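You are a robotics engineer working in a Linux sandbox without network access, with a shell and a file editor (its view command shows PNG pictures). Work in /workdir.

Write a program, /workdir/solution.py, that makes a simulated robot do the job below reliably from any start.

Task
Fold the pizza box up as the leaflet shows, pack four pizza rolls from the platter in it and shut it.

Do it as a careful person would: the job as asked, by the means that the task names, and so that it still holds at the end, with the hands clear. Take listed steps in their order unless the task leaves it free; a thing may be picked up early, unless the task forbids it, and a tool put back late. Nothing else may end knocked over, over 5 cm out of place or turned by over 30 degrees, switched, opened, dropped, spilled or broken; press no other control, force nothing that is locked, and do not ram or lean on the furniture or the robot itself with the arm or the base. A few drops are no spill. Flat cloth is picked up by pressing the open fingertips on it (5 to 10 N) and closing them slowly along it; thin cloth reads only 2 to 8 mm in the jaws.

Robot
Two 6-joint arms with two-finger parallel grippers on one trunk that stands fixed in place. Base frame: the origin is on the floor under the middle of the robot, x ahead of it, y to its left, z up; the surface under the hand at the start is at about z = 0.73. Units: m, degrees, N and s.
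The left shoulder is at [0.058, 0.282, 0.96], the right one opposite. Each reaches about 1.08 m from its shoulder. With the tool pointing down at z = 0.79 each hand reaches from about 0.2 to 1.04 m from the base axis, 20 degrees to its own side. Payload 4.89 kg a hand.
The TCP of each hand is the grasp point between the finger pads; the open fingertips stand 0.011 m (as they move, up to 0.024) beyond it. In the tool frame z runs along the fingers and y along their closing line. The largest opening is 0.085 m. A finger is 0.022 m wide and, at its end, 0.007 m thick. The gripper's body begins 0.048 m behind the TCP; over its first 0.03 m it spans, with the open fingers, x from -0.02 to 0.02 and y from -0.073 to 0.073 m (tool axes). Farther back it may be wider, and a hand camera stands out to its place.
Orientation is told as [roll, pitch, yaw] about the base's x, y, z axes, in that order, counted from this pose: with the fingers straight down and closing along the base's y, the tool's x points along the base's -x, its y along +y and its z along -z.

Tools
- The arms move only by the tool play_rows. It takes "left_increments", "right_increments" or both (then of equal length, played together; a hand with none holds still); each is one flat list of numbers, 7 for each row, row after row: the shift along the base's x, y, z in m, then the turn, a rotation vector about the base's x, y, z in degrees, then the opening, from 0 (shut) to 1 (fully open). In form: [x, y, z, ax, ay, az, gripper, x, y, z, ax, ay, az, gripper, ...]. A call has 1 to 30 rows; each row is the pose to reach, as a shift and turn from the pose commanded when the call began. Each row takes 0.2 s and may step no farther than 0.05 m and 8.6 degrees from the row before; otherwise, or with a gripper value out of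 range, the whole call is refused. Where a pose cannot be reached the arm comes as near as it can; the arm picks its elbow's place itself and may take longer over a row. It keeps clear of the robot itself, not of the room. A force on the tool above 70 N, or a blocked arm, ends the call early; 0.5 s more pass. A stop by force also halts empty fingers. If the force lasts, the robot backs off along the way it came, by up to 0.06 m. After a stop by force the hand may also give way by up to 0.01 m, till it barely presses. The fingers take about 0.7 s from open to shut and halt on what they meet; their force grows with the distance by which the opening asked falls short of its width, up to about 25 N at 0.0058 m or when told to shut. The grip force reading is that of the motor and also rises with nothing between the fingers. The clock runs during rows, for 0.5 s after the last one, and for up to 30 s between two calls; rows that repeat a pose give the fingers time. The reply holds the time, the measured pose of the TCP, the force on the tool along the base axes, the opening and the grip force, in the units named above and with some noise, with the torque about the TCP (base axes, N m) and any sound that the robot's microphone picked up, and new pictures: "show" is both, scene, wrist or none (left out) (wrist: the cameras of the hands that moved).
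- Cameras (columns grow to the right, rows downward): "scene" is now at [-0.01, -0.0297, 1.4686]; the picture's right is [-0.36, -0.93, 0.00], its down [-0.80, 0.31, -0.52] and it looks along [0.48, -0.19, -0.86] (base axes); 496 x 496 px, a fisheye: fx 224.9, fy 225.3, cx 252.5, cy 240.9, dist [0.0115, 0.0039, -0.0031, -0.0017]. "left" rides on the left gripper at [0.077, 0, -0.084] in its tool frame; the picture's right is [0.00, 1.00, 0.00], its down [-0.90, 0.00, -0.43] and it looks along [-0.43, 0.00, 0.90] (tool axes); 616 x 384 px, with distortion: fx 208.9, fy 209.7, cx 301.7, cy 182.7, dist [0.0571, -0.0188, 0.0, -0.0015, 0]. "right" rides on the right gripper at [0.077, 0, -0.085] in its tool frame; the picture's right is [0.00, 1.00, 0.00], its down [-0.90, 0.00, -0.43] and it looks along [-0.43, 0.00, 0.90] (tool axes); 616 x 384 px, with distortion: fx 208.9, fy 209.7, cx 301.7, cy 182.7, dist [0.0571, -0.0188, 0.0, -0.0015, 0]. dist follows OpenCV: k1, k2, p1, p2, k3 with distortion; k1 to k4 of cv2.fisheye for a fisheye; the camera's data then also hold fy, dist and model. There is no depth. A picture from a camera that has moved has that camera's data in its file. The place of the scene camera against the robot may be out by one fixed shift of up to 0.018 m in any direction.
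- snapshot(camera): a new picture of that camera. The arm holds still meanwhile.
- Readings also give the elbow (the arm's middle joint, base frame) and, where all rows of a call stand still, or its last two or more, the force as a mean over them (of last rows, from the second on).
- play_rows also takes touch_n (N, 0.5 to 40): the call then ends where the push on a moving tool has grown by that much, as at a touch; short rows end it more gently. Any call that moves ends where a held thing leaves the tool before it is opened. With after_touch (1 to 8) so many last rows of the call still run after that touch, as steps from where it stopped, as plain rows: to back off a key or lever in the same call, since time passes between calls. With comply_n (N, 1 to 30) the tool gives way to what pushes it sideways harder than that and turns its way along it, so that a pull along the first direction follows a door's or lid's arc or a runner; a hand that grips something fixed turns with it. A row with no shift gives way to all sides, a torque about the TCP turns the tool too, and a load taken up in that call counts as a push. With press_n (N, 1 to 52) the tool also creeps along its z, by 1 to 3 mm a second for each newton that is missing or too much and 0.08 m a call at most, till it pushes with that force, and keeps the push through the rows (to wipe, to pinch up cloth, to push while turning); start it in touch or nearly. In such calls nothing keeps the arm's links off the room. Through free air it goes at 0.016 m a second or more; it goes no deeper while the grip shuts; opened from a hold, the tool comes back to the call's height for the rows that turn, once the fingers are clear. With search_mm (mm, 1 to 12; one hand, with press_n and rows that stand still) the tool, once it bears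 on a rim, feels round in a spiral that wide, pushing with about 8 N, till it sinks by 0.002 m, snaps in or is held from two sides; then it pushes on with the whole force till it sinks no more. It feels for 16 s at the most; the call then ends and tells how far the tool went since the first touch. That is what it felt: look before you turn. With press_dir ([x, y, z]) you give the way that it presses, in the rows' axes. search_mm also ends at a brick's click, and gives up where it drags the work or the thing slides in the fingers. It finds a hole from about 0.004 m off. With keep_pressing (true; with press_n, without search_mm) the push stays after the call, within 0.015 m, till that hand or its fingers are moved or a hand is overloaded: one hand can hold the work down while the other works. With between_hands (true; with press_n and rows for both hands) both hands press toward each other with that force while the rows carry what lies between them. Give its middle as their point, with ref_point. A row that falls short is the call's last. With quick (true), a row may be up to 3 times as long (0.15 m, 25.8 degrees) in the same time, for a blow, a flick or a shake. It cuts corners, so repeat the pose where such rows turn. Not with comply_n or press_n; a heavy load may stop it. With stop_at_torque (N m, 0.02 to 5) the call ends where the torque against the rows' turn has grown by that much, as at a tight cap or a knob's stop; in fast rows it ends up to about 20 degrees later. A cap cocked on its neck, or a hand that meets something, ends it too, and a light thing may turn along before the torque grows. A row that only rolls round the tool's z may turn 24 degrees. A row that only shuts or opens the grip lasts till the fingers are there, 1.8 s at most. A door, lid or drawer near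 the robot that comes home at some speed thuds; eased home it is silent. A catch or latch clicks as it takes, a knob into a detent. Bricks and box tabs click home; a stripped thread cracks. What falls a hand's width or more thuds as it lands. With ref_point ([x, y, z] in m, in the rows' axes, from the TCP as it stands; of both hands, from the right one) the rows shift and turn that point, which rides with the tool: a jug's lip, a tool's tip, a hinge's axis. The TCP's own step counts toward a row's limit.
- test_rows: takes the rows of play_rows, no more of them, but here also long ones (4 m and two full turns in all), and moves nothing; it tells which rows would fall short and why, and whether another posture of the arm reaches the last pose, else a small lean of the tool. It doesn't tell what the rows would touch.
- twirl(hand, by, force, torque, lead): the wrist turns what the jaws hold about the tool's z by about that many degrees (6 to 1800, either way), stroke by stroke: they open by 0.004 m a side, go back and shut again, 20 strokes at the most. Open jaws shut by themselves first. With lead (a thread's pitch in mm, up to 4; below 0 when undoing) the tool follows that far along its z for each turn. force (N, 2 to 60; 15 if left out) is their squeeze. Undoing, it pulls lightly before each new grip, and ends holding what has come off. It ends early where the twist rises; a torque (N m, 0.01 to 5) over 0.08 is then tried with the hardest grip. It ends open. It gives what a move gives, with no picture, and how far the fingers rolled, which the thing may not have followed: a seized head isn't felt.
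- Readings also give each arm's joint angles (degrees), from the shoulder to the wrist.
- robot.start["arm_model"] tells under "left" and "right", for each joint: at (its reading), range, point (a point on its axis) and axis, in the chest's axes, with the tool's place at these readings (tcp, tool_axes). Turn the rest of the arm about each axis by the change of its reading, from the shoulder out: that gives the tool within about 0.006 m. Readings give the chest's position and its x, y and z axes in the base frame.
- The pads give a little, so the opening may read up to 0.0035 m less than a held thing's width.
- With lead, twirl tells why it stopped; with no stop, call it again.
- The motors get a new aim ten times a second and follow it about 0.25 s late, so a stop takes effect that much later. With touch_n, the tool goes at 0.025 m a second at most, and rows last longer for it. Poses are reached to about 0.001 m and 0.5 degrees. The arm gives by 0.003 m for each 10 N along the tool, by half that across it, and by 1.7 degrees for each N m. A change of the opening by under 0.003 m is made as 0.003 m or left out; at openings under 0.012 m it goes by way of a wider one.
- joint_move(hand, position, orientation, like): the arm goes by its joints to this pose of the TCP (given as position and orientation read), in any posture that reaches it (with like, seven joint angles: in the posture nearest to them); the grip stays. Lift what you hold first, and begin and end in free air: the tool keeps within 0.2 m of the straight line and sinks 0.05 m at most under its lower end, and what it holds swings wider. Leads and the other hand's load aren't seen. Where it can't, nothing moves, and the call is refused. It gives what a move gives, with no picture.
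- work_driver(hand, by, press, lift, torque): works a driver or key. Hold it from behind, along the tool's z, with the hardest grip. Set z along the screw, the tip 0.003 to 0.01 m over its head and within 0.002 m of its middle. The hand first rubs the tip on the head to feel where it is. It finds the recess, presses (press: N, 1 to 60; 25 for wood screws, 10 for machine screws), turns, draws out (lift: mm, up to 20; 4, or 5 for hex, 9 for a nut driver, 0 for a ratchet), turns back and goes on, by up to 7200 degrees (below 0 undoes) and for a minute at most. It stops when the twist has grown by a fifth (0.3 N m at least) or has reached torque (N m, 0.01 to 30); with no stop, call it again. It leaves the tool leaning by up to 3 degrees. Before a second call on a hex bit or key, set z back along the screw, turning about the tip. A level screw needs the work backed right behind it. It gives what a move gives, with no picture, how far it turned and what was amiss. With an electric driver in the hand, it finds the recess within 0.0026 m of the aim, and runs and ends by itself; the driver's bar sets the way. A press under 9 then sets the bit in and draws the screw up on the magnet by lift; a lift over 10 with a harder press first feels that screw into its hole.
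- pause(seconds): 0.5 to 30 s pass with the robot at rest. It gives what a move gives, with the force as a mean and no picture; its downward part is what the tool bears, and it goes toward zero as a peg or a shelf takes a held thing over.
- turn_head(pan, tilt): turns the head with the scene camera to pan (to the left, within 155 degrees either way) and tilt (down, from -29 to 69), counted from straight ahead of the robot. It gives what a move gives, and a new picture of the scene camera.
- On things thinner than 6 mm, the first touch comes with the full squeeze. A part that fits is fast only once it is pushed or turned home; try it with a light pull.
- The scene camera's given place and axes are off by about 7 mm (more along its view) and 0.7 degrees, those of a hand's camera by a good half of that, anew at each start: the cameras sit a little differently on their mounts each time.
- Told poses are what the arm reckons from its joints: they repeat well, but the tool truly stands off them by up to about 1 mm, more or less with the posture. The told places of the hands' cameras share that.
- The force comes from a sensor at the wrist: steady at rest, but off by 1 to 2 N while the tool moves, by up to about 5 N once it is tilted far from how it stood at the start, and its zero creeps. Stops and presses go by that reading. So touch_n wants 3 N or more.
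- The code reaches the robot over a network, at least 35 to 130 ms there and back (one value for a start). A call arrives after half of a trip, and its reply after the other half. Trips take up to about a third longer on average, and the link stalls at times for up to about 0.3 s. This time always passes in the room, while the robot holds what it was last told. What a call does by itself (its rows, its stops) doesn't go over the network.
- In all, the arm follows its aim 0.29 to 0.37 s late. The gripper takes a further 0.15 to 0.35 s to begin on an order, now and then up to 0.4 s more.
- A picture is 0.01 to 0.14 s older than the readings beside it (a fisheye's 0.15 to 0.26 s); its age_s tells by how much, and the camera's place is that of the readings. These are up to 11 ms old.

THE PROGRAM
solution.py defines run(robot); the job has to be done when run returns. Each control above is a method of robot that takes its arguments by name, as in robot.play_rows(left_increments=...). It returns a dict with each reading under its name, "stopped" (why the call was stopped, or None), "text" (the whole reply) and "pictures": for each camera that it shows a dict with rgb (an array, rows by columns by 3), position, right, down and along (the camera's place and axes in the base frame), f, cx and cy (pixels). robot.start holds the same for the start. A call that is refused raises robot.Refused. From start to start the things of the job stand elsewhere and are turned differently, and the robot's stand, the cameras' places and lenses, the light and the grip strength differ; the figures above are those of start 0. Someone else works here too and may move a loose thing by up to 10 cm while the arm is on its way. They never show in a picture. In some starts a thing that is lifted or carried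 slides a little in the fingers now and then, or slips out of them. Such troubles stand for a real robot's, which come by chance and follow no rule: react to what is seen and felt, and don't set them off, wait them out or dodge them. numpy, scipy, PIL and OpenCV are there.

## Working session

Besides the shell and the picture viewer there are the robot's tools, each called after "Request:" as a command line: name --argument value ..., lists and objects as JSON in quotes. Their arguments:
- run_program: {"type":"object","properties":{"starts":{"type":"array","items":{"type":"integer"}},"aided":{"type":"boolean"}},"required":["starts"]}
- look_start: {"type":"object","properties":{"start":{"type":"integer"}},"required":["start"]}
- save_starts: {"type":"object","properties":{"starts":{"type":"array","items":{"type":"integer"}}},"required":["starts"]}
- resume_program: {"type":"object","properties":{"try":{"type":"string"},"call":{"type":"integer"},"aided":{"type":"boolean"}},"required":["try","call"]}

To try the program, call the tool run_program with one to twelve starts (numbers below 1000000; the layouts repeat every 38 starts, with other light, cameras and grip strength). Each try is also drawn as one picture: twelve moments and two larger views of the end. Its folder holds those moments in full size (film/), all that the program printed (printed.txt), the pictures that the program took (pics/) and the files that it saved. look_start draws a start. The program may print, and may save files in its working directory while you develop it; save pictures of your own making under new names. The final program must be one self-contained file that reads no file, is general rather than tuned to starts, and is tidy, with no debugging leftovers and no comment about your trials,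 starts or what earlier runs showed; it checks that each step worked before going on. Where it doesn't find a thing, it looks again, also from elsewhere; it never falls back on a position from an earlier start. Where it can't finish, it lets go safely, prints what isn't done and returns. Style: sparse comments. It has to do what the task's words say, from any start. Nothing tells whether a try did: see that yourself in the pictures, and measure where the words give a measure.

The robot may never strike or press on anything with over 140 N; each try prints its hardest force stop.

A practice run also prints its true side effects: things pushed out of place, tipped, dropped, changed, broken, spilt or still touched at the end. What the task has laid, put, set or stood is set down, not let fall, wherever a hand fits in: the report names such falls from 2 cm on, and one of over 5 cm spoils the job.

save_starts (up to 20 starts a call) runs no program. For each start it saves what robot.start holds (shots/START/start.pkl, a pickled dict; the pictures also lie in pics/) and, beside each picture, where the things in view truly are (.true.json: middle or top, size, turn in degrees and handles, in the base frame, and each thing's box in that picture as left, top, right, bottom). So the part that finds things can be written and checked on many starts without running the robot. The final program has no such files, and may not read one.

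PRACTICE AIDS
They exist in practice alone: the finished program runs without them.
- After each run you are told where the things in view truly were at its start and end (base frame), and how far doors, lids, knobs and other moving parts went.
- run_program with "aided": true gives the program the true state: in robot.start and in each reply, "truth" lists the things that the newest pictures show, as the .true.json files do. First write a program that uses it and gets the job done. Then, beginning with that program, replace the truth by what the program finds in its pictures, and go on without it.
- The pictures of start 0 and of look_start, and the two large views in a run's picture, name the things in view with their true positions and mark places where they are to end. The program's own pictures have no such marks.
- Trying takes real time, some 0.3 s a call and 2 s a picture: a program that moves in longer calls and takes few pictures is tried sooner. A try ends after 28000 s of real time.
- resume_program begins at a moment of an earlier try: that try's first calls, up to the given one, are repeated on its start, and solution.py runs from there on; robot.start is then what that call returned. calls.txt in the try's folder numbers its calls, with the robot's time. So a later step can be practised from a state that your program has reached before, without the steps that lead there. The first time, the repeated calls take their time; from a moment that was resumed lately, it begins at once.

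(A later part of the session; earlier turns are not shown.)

View /workdir/tmp/a.png

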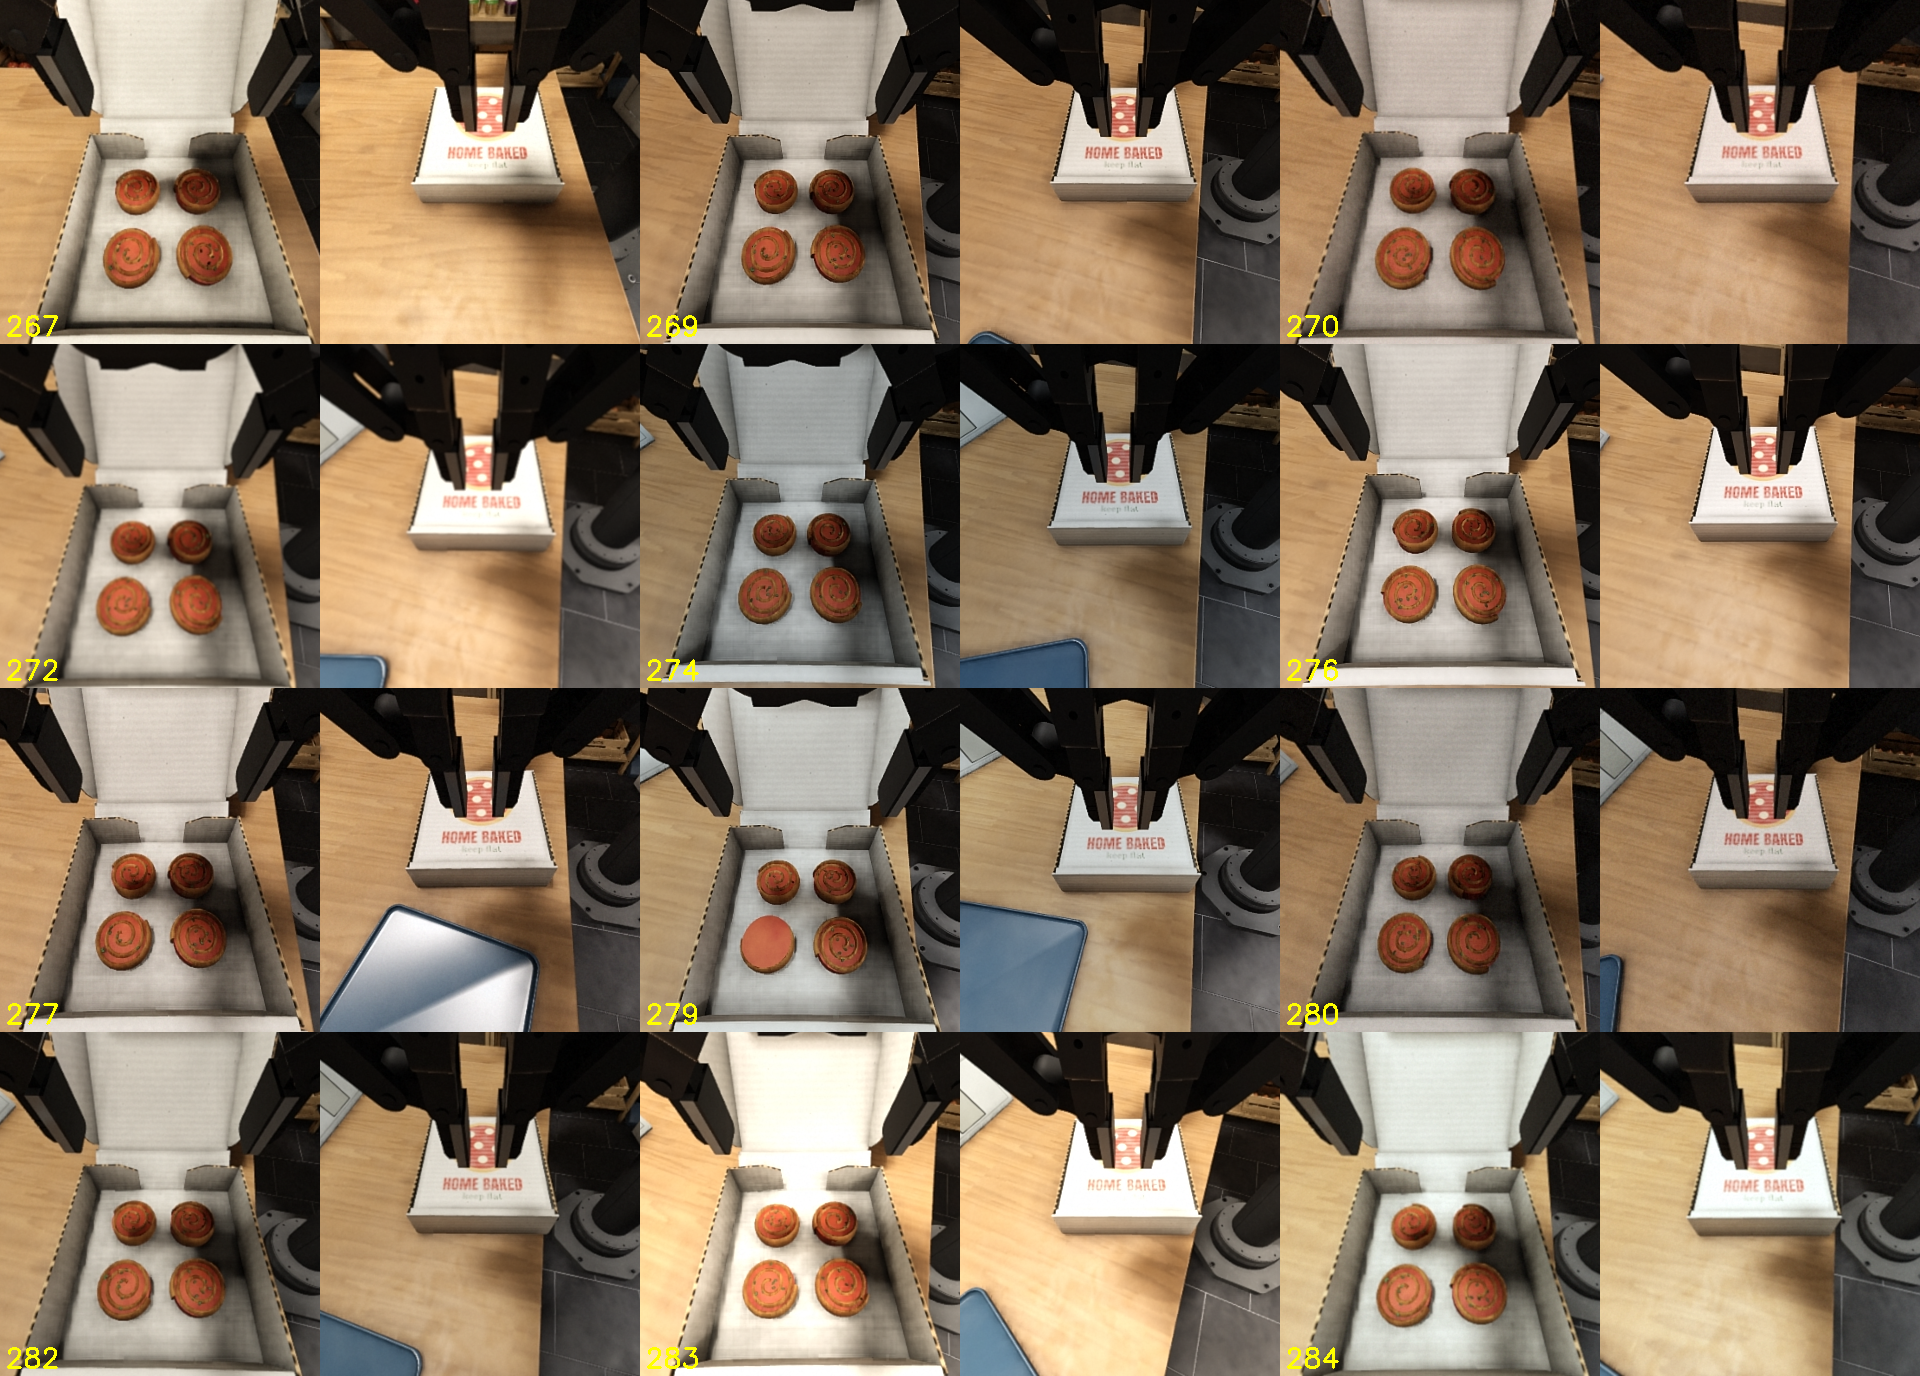

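```bash
cd /workdir; ls src; wc -l src/*; sed -n '240,330p' runs/065_start279/calls.txt | cut -c1-220
```

```text
a_model.py
b_vision.py
c_plan.py
d_hands.py
e_bench.py
f_setup.py
g_fold.py
h_pack.py
i_shut.py
y_run.py
z_dev.py
  205 src/a_model.py
  270 src/b_vision.py
  218 src/c_plan.py
  114 src/d_hands.py
  212 src/e_bench.py
  168 src/f_setup.py
  228 src/g_fold.py
  196 src/h_pack.py
  102 src/i_shut.py
   49 src/y_run.py
  155 src/z_dev.py
 1917 total
240 500.5 s play_rows
241 500.7 s snapshot
242 502.9 s play_rows
243 503.1 s snapshot
244 504.7 s play_rows
245 506.6 s play_rows
246 508.7 s play_rows
247 509.9 s pause
248 511.1 s pause
249 512.2 s pause
250 516.4 s play_rows
251 518.7 s play_rows
252 520.5 s play_rows
253 522.4 s play_rows
254 524.1 s play_rows
255 526.8 s play_rows
256 527.0 s snapshot
257 527.1 s snapshot
258 530.8 s play_rows
259 531.0 s snapshot
260 532.8 s play_rows
261 533.0 s snapshot
262 534.6 s play_rows
263 536.4 s play_rows
264 538.6 s play_rows
265 539.8 s pause
266 540.9 s pause
267 542.1 s pause
268 545.8 s play_rows
269 548.2 s play_rows
270 549.9 s play_rows
271 551.7 s play_rows
272 553.4 s play_rows
273 555.9 s play_rows
274 556.1 s snapshot
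275 556.3 s snapshot
276 559.9 s play_rows
277 560.0 s snapshot
278 562.6 s play_rows
279 562.8 s snapshot
280 564.4 s play_rows
281 566.2 s play_rows
282 568.5 s play_rows
283 569.6 s pause
284 570.8 s pause
285 572.0 s pause
286 574.6 s play_rows
287 575.9 s play_rows
288 577.9 s play_rows
289 579.6 s play_rows
290 582.3 s play_rows
291 582.4 s snapshot
292 582.6 s snapshot
293 586.1 s play_rows
294 586.3 s snapshot
295 588.5 s play_rows
296 588.6 s snapshot
297 590.3 s play_rows
298 592.1 s play_rows
299 594.8 s play_rows
300 595.9 s pause
301 597.1 s pause
302 598.2 s pause
303 601.0 s play_rows
304 603.3 s play_rows
305 605.2 s play_rows
306 607.5 s play_rows
307 609.3 s play_rows
308 611.9 s play_rows
309 612.0 s snapshot
310 612.2 s snapshot
311 615.7 s play_rows
312 615.9 s snapshot
313 618.1 s play_rows
314 618.3 s snapshot
315 620.0 s play_rows
316 621.8 s play_rows
317 624.4 s play_rows
318 625.6 s pause
319 626.7 s pause
320 627.8 s pause
321 632.4 s play_rows
322 634.8 s play_rows
323 636.5 s play_rows
324 638.5 s play_rows
325 640.2 s play_rows
326 642.8 s play_rows
327 643.0 s snapshot
328 643.1 s snapshot
329 643.5 s snapshot
330 643.7 s snapshot
```

```bash
cd /workdir && python3 - <<'E'
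from PIL import Image
import numpy as np
d='runs/065_start279/pics/'
fs=['278_left','281_left','283_left','297_left','300_left','302_left','316_left','319_left','321_left','334_left','337_left','339_left']
ims=[np.array(Image.open(d+f+'.png').convert('RGB'))[::-1,::-1] for f in fs]
Image.fromarray(np.vstack([np.hstack(ims[i:i+3]) for i in range(0,12,3)])).save('tmp/b.png')
E
```

```text
(no output)
```

View /workdir/tmp/b.png

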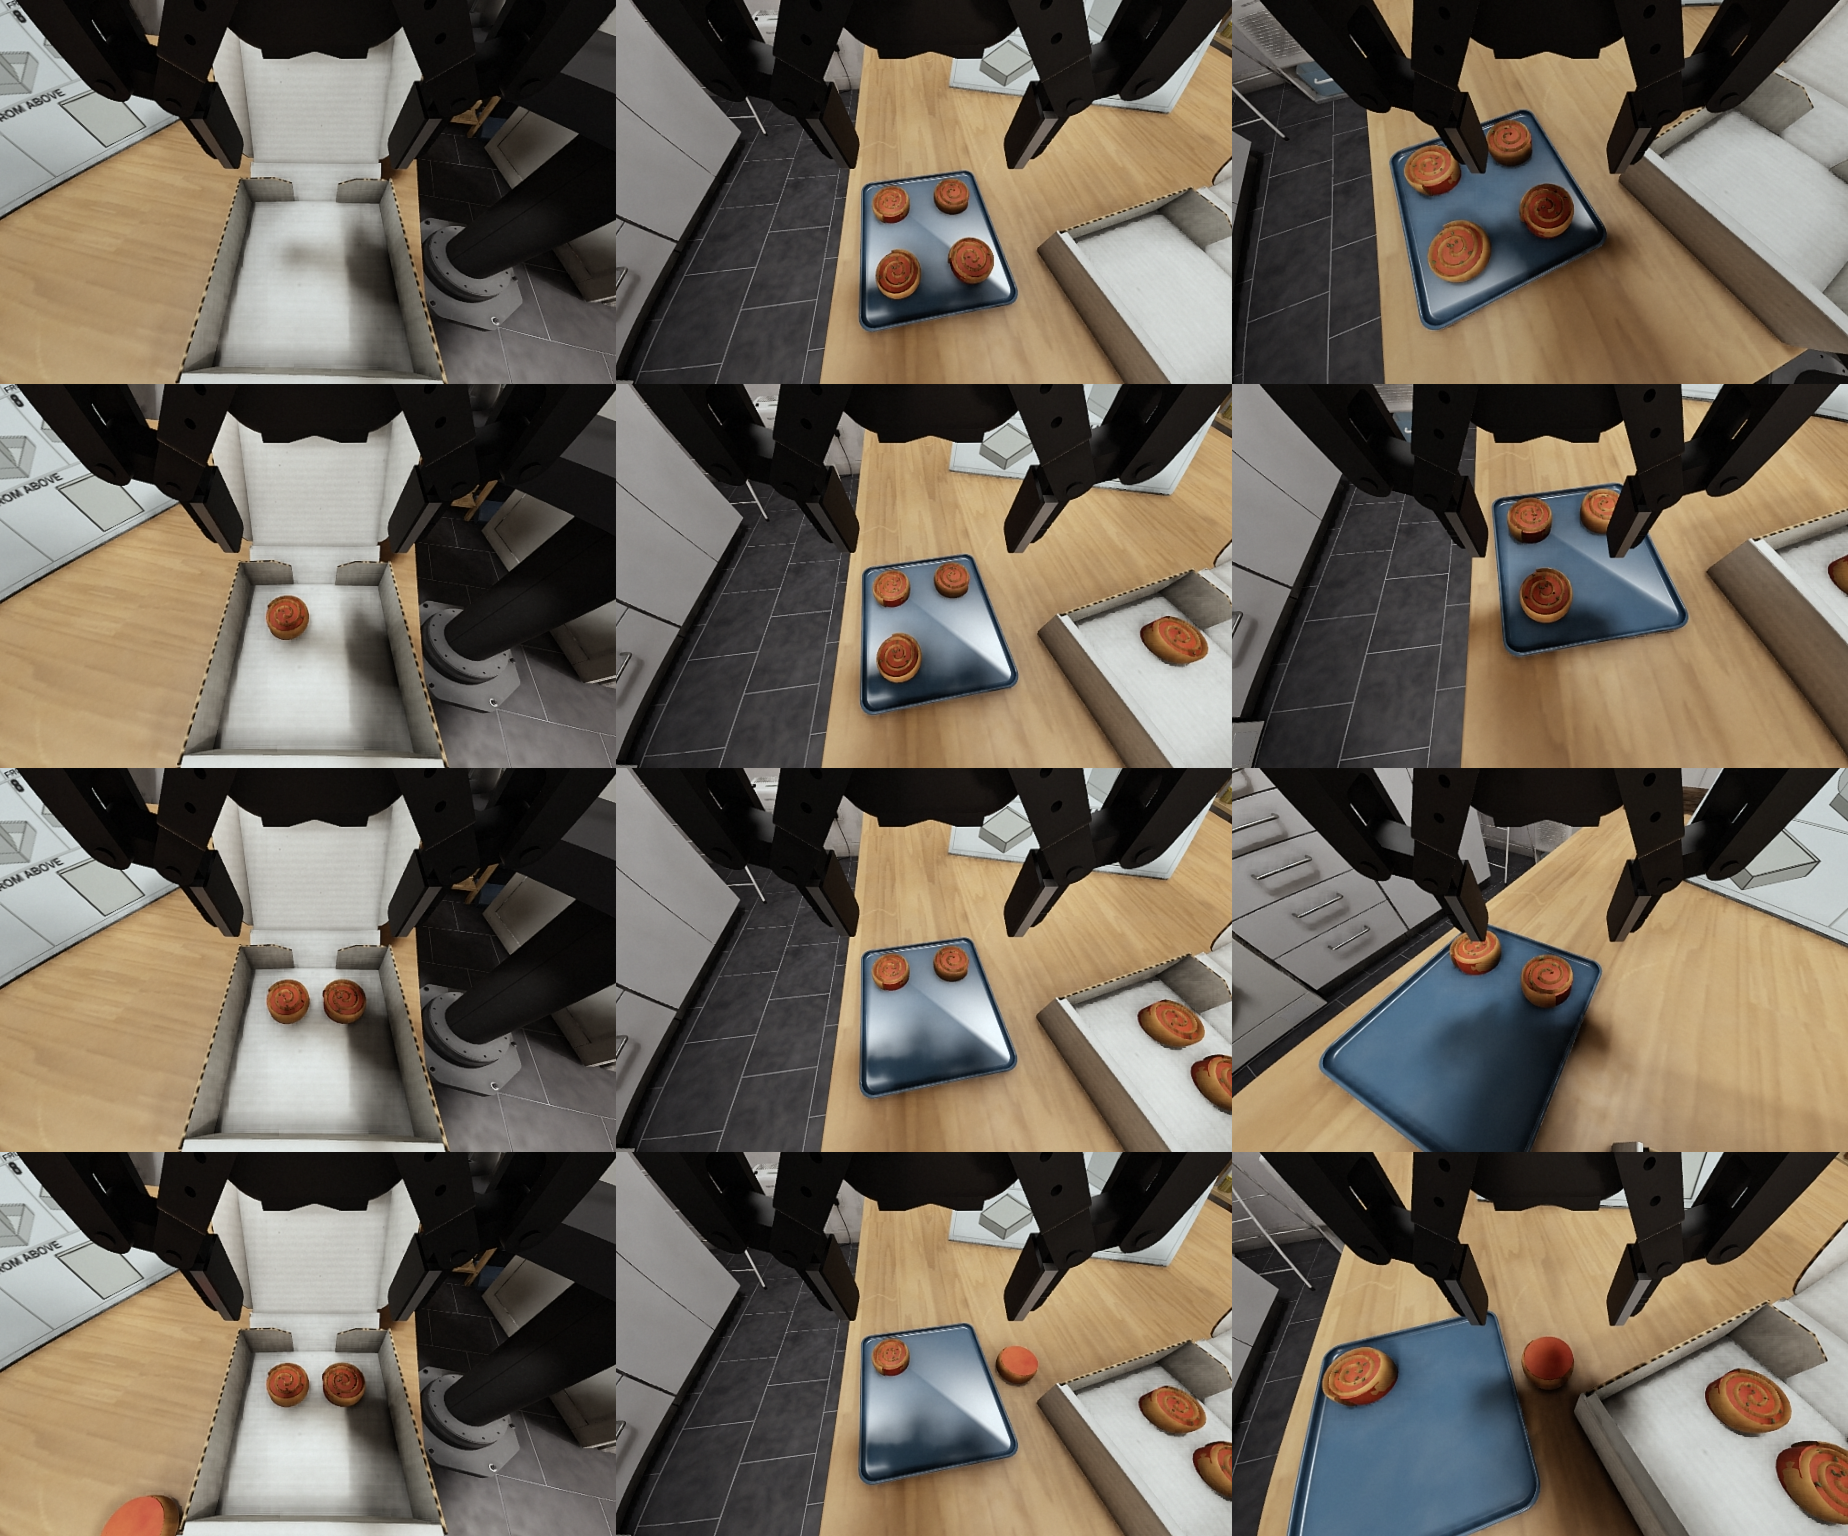

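```bash
cd /workdir && cat src/h_pack.py src/d_hands.py src/y_run.py
```

```text
# ---------------------------------------------------------------- packing

SPOTS = [(sx * 0.033, sy * 0.033 + 0.003) for sy in (1, -1) for sx in (-1, 1)]
AROUND_ROLL, ON_ROLL, OFF_ROLL = 0.072, 0.0478, 0.061
GRIP_HEIGHT = 0.008
MOST_TILT_IN_BOX = 20


def find_rolls(view, middle, ground, reach=0.24):
    """Centres of the rolls round a place: the discs that have a roll's colour at foot and top, and sauce."""
    cell = 0.002
    steps = span(reach, cell)
    cells = (middle[:2] + grid(steps, steps)).reshape(len(steps), len(steps), 2)
    likeness, heights = like_a_roll(view.rgb, view.level), (ROLL_FOOT + 0.004, ROLL_FOOT + ROLL_HEIGHT - 0.003)
    foot, top = (np.nan_to_num(view.sample(view.project(np.insert(cells, 2, TABLE + height, 2)), likeness))
                 for height in heights)
    radius = np.hypot(*np.meshgrid(span(0.034, cell), span(0.034, cell)))
    disc, ring = radius < ROLL_RADIUS, (radius >= ROLL_RADIUS) & (radius < 0.034)
    kernel = disc / disc.sum() - ring / ring.sum()
    scores = cv2.filter2D(np.minimum(foot, top), -1, kernel, borderType=cv2.BORDER_CONSTANT)
    on_table = (ground.at(ground.table, cells) > 0) | (ground.at(ground.platter, cells) < 0.13)
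    scores, rolls = cv2.GaussianBlur(scores, (0, 0), 1) * on_table, []
    while scores.max() > 0.3:
        centre = cells[np.unravel_index(scores.argmax(), scores.shape)]
        distance = np.linalg.norm(cells - centre, axis=2)
        scores[distance < 1.6 * ROLL_RADIUS] = 0
        if np.mean(top[distance < 0.7 * ROLL_RADIUS] > 0.9) > 0.4:
            rolls.append(centre)
    return np.reshape(rolls, (-1, 2))


def inside(box, rolls):
    return np.abs(in_box_frame(box, rolls)).max(1) < HALF_X


def reach_for(bench, centre, others=(), above=0.0):
    """The pose that takes a roll with the least tilt and with room for the fingers, and that tilt."""
    arm, aim = bench.hands.arms[LEFT], bench.hands.aim[LEFT]
    cameras, tilts, sooner = grid(np.arange(0, 360, 4), np.arange(-24, 57, 2), [0, 0.004, 0.008, 0.012]).T
    axes = tool(cameras) @ turn(Y, tilts)
    along, slant = axes[..., 2], np.abs(sin(tilts))[:, None]
    tips = (np.array([*centre, TABLE + GRIP_HEIGHT]) + (FINGER_HALF + 0.001) * slant * Z
            + (0.006 - sooner[:, None]) * along * [1, 1, 0])
    positions = tips - along * (finger_length(ON_ROLL) + above)
    margin = np.minimum(arm.margin(positions, axes), arm.margin(positions - 0.08 * along, axes))
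    fingers = tips[:, None, :2] + np.array([-0.04, 0.04])[:, None] * axes[:, None, :2, 1]
    room = np.abs((np.abs(in_box_frame(bench.box, fingers)) - (HALF_X, HALF_Y)).max(-1)).min(1)
    for other in others:
        room = np.minimum(room, np.linalg.norm(fingers - other, axis=-1).min(1) - ROLL_RADIUS)
    room = np.minimum(room, bench.ground.at(bench.ground.leaflet, positions + axes @ [0.08, 0, -0.09]) - 0.03)
    wrist = arm.posture(positions, axes)[1]
    rolling = np.abs(wrist - arm.posture(aim.position, aim.axes)[1]) + 30 * np.maximum(0, np.abs(wrist) - 145)
    costs = (np.abs(tilts) + 2000 * sooner + 0.03 * rolling + 3000 * np.maximum(0, 0.022 - room)
             + 600 * np.maximum(0, 0.012 - margin) + 1000 * (margin < 0))
    best = costs.argmin()
    if margin[best] < 0:
        raise Setback('a roll is out of reach')
    return Pose(positions[best], axes[best], AROUND_ROLL), abs(tilts[best])


def look_for_rolls(bench):
    """Look for rolls over the platter, then over the table round it and round the box."""
    ground, box = bench.ground, bench.box.pose[:2]
    platter = ground.corner + ground.CELL * np.array(divmod(ground.platter.argmin(), ground.SIZE))[::-1]
    for middle, distance in ((platter, 0.15), (platter, 0.28), ((platter + box) / 2, 0.28), (box, 0.3)):
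        with contextlib.suppress(Setback):
            bench.hands.travel({LEFT: reach_for(bench, middle, above=distance)[0].opened(OPEN)}, HOVER)
        rolls = find_rolls(bench.view(LEFT), middle, ground, 0.1 + distance)
        if not inside(bench.box, rolls).all():
            return rolls[~inside(bench.box, rolls)]
    raise Setback('no more rolls are found')


def free_spots(bench):
    """Look into the box; returns the empty spots and the rolls in sight."""
    for _ in range(3):
        bench.hands.travel({LEFT: bench.lookout(LEFT, 0.02, 0.14).opened(OPEN)}, HOVER)
        if bench.look(leeway=np.inf) < 0.02:
            break
    view = bench.views[0]
    rolls = find_rolls(view, bench.box.pose, bench.ground)
    tops = np.c_[SPOTS, np.full(4, CARD + ROLL_HEIGHT)][:, None] + grid(span(0.012, 0.004), span(0.012, 0.004), [0])
    red, _, blue = np.moveaxis(view.sample(view.project(place(bench.box.pose, tops)), view.rgb), -1, 0)
    filled = np.mean(blue < 0.6 * red, 1) > 0.6
    askew = (np.linalg.norm(in_box_frame(bench.box, unpacked(bench, rolls))[:, None] - SPOTS, axis=2) < 0.035).any(0)
    return [spot for spot, done in zip(SPOTS, filled & ~askew) if not done], rolls


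def unpacked(bench, rolls):
    """Those of the rolls that are not on a spot: first any that lie askew in the box, then the nearest."""
    local = in_box_frame(bench.box, rolls)
    loose = np.linalg.norm(local[:, None] - SPOTS, axis=2).min(1) >= 0.014
    order = np.linalg.norm(rolls - bench.hands.arms[LEFT].base[:2], axis=1) - inside(bench.box, rolls)
    return rolls[loose][order[loose].argsort()]


def take_roll(bench, rolls):
    """Take the next roll, where it is seen from close by; returns where it lay and the tilt of the tool."""
    hands, centre = bench.hands, unpacked(bench, rolls)[0]
    for _ in range(4):
        others = [roll for roll in rolls if np.linalg.norm(roll - centre) > ROLL_RADIUS]
        pose, tilt = reach_for(bench, centre, others)
        hover = pose.shifted(-0.08 * pose.axes[:, 2])
        hands.travel({LEFT: hover}, 0.085)
        rolls = find_rolls(bench.view(LEFT), centre, bench.ground)
        loose = unpacked(bench, rolls)
        if not len(loose):
            return None
        seen = loose[np.linalg.norm(loose - centre, axis=1).argmin()]
        shift, centre = np.r_[seen - centre, 0], seen
        if np.linalg.norm(shift) < 0.006 and hands.arms[LEFT].margin(pose.position + shift, pose.axes) > -0.002:
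            break
    else:
        return None
    pose = pose.shifted(shift)
    hands.move({LEFT: [hover.shifted(shift), pose.shifted(-0.027 * pose.axes[:, 2])]}, 0.02)
    hands.move({LEFT: [pose]}, SLOW, touch_n=4)
    short = np.linalg.norm(hands.aim[LEFT].position - pose.position)
    if 0.001 < short < 0.009:
        # a fingertip has come down on the platter's rim, and gets past it closer to the roll
        hands.grip(LEFT, OFF_ROLL)
        hands.move({LEFT: [pose.opened(OFF_ROLL)]}, SLOW, touch_n=4)
    if short < 0.009 and grip_roll(hands):
        return centre, tilt
    hands.grip(LEFT, AROUND_ROLL)
    hands.back_off(LEFT, 0.08)
    return None


def grip_roll(hands):
    """Close lightly on a roll; tells whether the fingers come to rest with something between them."""
    hands.move({LEFT: [hands.aim[LEFT].opened(ON_ROLL)]})
    felt = []
    for _ in range(10):
        hands.wait(0.5)
        felt.append((hands.measured(LEFT).gap, hands.reading[LEFT + '_finger_force']))
        gaps, forces = np.transpose(felt[-3:])
        if len(gaps) == 3 and np.ptp(gaps) < 0.001 and forces.max() < 6:
            return forces.mean() > 0.4
    return False


def carry_roll(bench, goal, tilt):
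    """Carry the roll low, though over the other rolls and the walls; tells whether nothing kept it from coming down."""
    hands = bench.hands
    start, goal = hands.aim[LEFT], goal.opened(ON_ROLL)

    def raised(pose):
        distance = np.abs(in_box_frame(bench.box, pose.tip()[:2])).max()
        height = np.interp(distance, [0.15, 0.19], [0.072, 0.045]) + ROLL_RADIUS * sin(min(tilt, MOST_TILT_IN_BOX))
        return hands.within_reach(LEFT, pose.shifted(Z * (TABLE + height - pose.tip()[2])))

    lifted = start.shifted(-0.02 * start.axes[:, 2])
    rows = hands.rows({LEFT: [lifted, hands.halfway(LEFT, lifted, goal), goal]}, 0.03)
    hands.move({LEFT: [lifted, raised(lifted)] + [raised(row[LEFT]) for row in rows[1:]]}, 0.035, rest=1)
    if hands.measured(LEFT).gap < ON_ROLL + 0.0005 and hands.reading[LEFT + '_finger_force'] < 0.3:
        print('a roll has slipped out of the fingers')
    elif hands.move({LEFT: [goal.shifted(0.025 * Z)]}, STEADY, touch_n=6):
        hands.move({LEFT: [goal]}, SLOW, touch_n=3)
    return not hands.reading['stopped'] or hands.aim[LEFT].position[2] < goal.position[2] + 0.012


def put_roll(bench, goal, tilt):
    """Set the roll down at the goal, or back where it was if something is in the way."""
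    hands = bench.hands
    for pose in (goal, hands.aim[LEFT]):
        with contextlib.suppress(Setback):
            if carry_roll(bench, pose, tilt):
                break
    hands.grip(LEFT, OFF_ROLL)
    hands.back_off(LEFT, 0.075)


def pack_rolls(bench):
    near = None
    for _ in range(12):
        spots, rolls = free_spots(bench)
        if not spots:
            return
        if not inside(bench.box, unpacked(bench, rolls)).any():
            rolls = look_for_rolls(bench)
        taken = take_roll(bench, rolls)
        if not taken:
            continue
        centre, tilt = taken
        if tilt > MOST_TILT_IN_BOX and near is not None and np.linalg.norm(near - centre) > 2 * ROLL_RADIUS:
            # too slanted to be set down between the walls: bring it nearer on the platter first
            put_roll(bench, bench.hands.aim[LEFT].shifted(np.r_[near - centre, 0]), 0)
            continue
        near = centre if near is None else near
        x, y = spots[0]
        height = GRIP_HEIGHT + CARD - ROLL_FOOT + 0.8 * ROLL_RADIUS * sin(tilt)
        put_roll(bench, fingertip(bench.box, (x, y, height), tool(-90 + 45 * np.sign(x * y)), ON_ROLL), tilt)
    raise Setback('the rolls are not all in the box')


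# ---------------------------------------------------------------- moving

HANDS = (LEFT, RIGHT)
OPEN = 0.085
FAST, STEADY, SLOW = 0.045, 0.012, 0.006
ROWS_PER_CALL = 30


class Hands:
    """Plays paths of poses on the two arms and keeps the last reading."""

    def __init__(self, robot):
        self.robot, self.reading = robot, robot.start
        self.arms = {hand: Arm(robot.start, hand) for hand in HANDS}
        self.aim = {hand: self.measured(hand) for hand in HANDS}

    def measured(self, hand):
        axes = Rotation.from_euler('xyz', self.reading[hand + '_orientation'], degrees=True).as_matrix() @ tool(180)
        return Pose(self.reading[hand + '_position'], axes, min(OPEN, self.reading[hand + '_finger_gap']))

    def force(self, hand):
        return np.array(self.reading[hand + '_wrist_force'])

    def sync(self, hand):
        self.aim[hand] = self.measured(hand).opened(self.aim[hand].gap)

    def wait(self, seconds):
        self.reading = self.robot.pause(seconds=seconds)

    def rows(self, paths, step):
        """The paths cut into rows, each a dict of poses that the hands reach together."""
        rows, last = [], {hand: self.aim[hand] for hand in paths}
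        for index in range(max(map(len, paths.values()))):
            goal = {hand: path[min(index, len(path) - 1)] for hand, path in paths.items()}
            shifts = {hand: goal[hand].position - last[hand].position for hand in paths}
            turns = {hand: Rotation.from_matrix(goal[hand].axes @ last[hand].axes.T).as_rotvec(True) for hand in paths}
            count = int(max(max(np.linalg.norm(shifts[h]) / step, np.linalg.norm(turns[h]) / 8) for h in paths)) + 1
            for part in np.arange(1, count + 1) / count:
                rows.append({hand: Pose(last[hand].position + part * shifts[hand],
                                        turn(turns[hand], part) @ last[hand].axes, goal[hand].gap) for hand in paths})
            last = goal
        return rows

    def move(self, paths, step=FAST, rest=0, **options):
        """Follow the paths. Returns False if a touch that was asked for ended the move."""
        rows = self.rows(paths, step)
        rows += rows[-1:] * rest
        while rows:
            batch, increments = rows[:ROWS_PER_CALL], {}
            for hand in paths:
                aim = self.aim[hand]
                increments[hand + '_increments'] = [float(value) for row in batch for value in (
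                    *(row[hand].position - aim.position),
                    *Rotation.from_matrix(row[hand].axes @ aim.axes.T).as_rotvec(True), row[hand].gap / OPEN)]
            self.reading = self.robot.play_rows(**increments, **options)
            self.aim.update(batch[-1])
            rows = rows[len(batch):]
            stopped, short = self.reading['stopped'], 'short by' in self.reading['text']
            if not stopped and not short:
                continue
            row = re.search(r'in row (\d+)', stopped or '')
            done = min(int(row[1]), len(batch)) if row else len(batch)
            self.aim.update(batch[done - 1])
            for hand in paths:
                self.sync(hand)
            if short:
                raise Setback('a hand cannot reach its place')
            if 'held thing' in stopped:
                # also reported when card springs off a finger, so the caller judges by what it sees and feels
                rows = batch[min(done, len(batch) - 1):] + rows if done < len(batch) or rows else []
                rows = rows and self.rows({hand: [row[hand] for row in rows] for hand in paths}, max(step, STEADY))
            elif 'touch_n' in options and 'limit' not in stopped:
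                return False
            else:
                raise Setback('a hand was stopped: ' + stopped)
        return True

    def grip(self, hand, gap):
        self.move({hand: [self.aim[hand].opened(gap)]}, rest=3)

    def halfway(self, hand, start, goal):
        """A pose between two others, by way of which the wrist rolls without meeting its stop."""
        arm, middle = self.arms[hand], (start.position + goal.position) / 2
        roll = np.mean([arm.posture(pose.position, pose.axes)[1] for pose in (start, goal)])
        axes = turn(Rotation.from_matrix(goal.axes @ start.axes.T).as_rotvec(True), 0.5) @ start.axes
        if abs(arm.posture(middle, axes)[1] - roll) > 45:
            axes = tool(arm.posture(middle, tool(0))[1] - roll)
        return Pose(middle, axes, goal.gap)

    def within_reach(self, hand, pose):
        """The pose, drawn toward the arm's base as far as the arm needs."""
        arm = self.arms[hand]
        shifts = np.arange(0, 0.3, 0.005)[:, None] * unit((arm.base - pose.position) * [1, 1, 0])
        return pose.shifted(shifts[np.argmax(arm.posture(pose.position + shifts, pose.axes)[0] < arm.length - 0.008)])

    def travel(self, goals, clearance):
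        """Up to the clearance, across and down; ends at rest with the aims checked against the readings."""
        def path(hand):
            start, end = (pose.shifted(Z * max(0, TABLE + clearance - pose.tip()[2]))
                          for pose in (self.aim[hand], goals[hand]))
            across = start, self.halfway(hand, start, end), end
            return [self.within_reach(hand, pose) for pose in across] + [goals[hand]]

        self.move({hand: path(hand) for hand in goals}, rest=1)
        for hand in goals:
            self.sync(hand)

    def back_off(self, hand, distance):
        """Draw a hand back along its fingers."""
        self.sync(hand)
        aim = self.aim[hand]
        self.move({hand: [self.within_reach(hand, aim.shifted(-distance * aim.axes[:, 2]))]}, 0.02, rest=1)


# ---------------------------------------------------------------- the job

ATTEMPTS = 4
STEPS = [
    ('place the blank', None, set_up),
    ('raise the left side', FOLDING, raise_side, -1),
    ('raise the right side', FOLDING, raise_side, 1),
    ('fold in the left back ear', FOLDING, fold_ear, -1, 1),
    ('fold in the right back ear', FOLDING, fold_ear, 1, 1),
    ('fold in the left front ear', FOLDING, fold_ear, -1, -1),
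    ('fold in the right front ear', FOLDING, fold_ear, 1, -1),
    ('raise the front wall', FOLDING, raise_front),
    ('roll the front wall over', FOLDING, roll_over),
    ('raise the back wall', CREASING, raise_back),
    ('fold the flap', CREASING, crease_flap),
    ('fold the left wing', CREASING, crease_wing, -1),
    ('fold the right wing', CREASING, crease_wing, 1),
    ('raise the lid', SHUTTING, raise_lid),
    ('pack the rolls', SHUTTING, pack_rolls),
    ('tuck the wings in', SHUTTING, tuck_wings),
    ('shut the lid', SHUTTING, shut_lid),
]


def perform(bench, title, stage, step, *arguments):
    for bench.attempt in range(ATTEMPTS):
        try:
            if stage and bench.attempt:
                bench.look_again()
            if stage:
                slide_to_workplace(bench, stage)
            step(bench, *arguments)
            bench.unsure.clear()
            return True
        except (Setback, bench.robot.Refused) as setback:
            print(f'{title}: {setback}')
            bench.withdraw()
    return False


def run(robot):
    bench = Bench(robot)
    for index, step in enumerate(STEPS):
        if not perform(bench, *step):
            print('Not done:', ', '.join(title for title, *_ in STEPS[index:]))
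            return
    print('The box is folded, packed and shut.')
```

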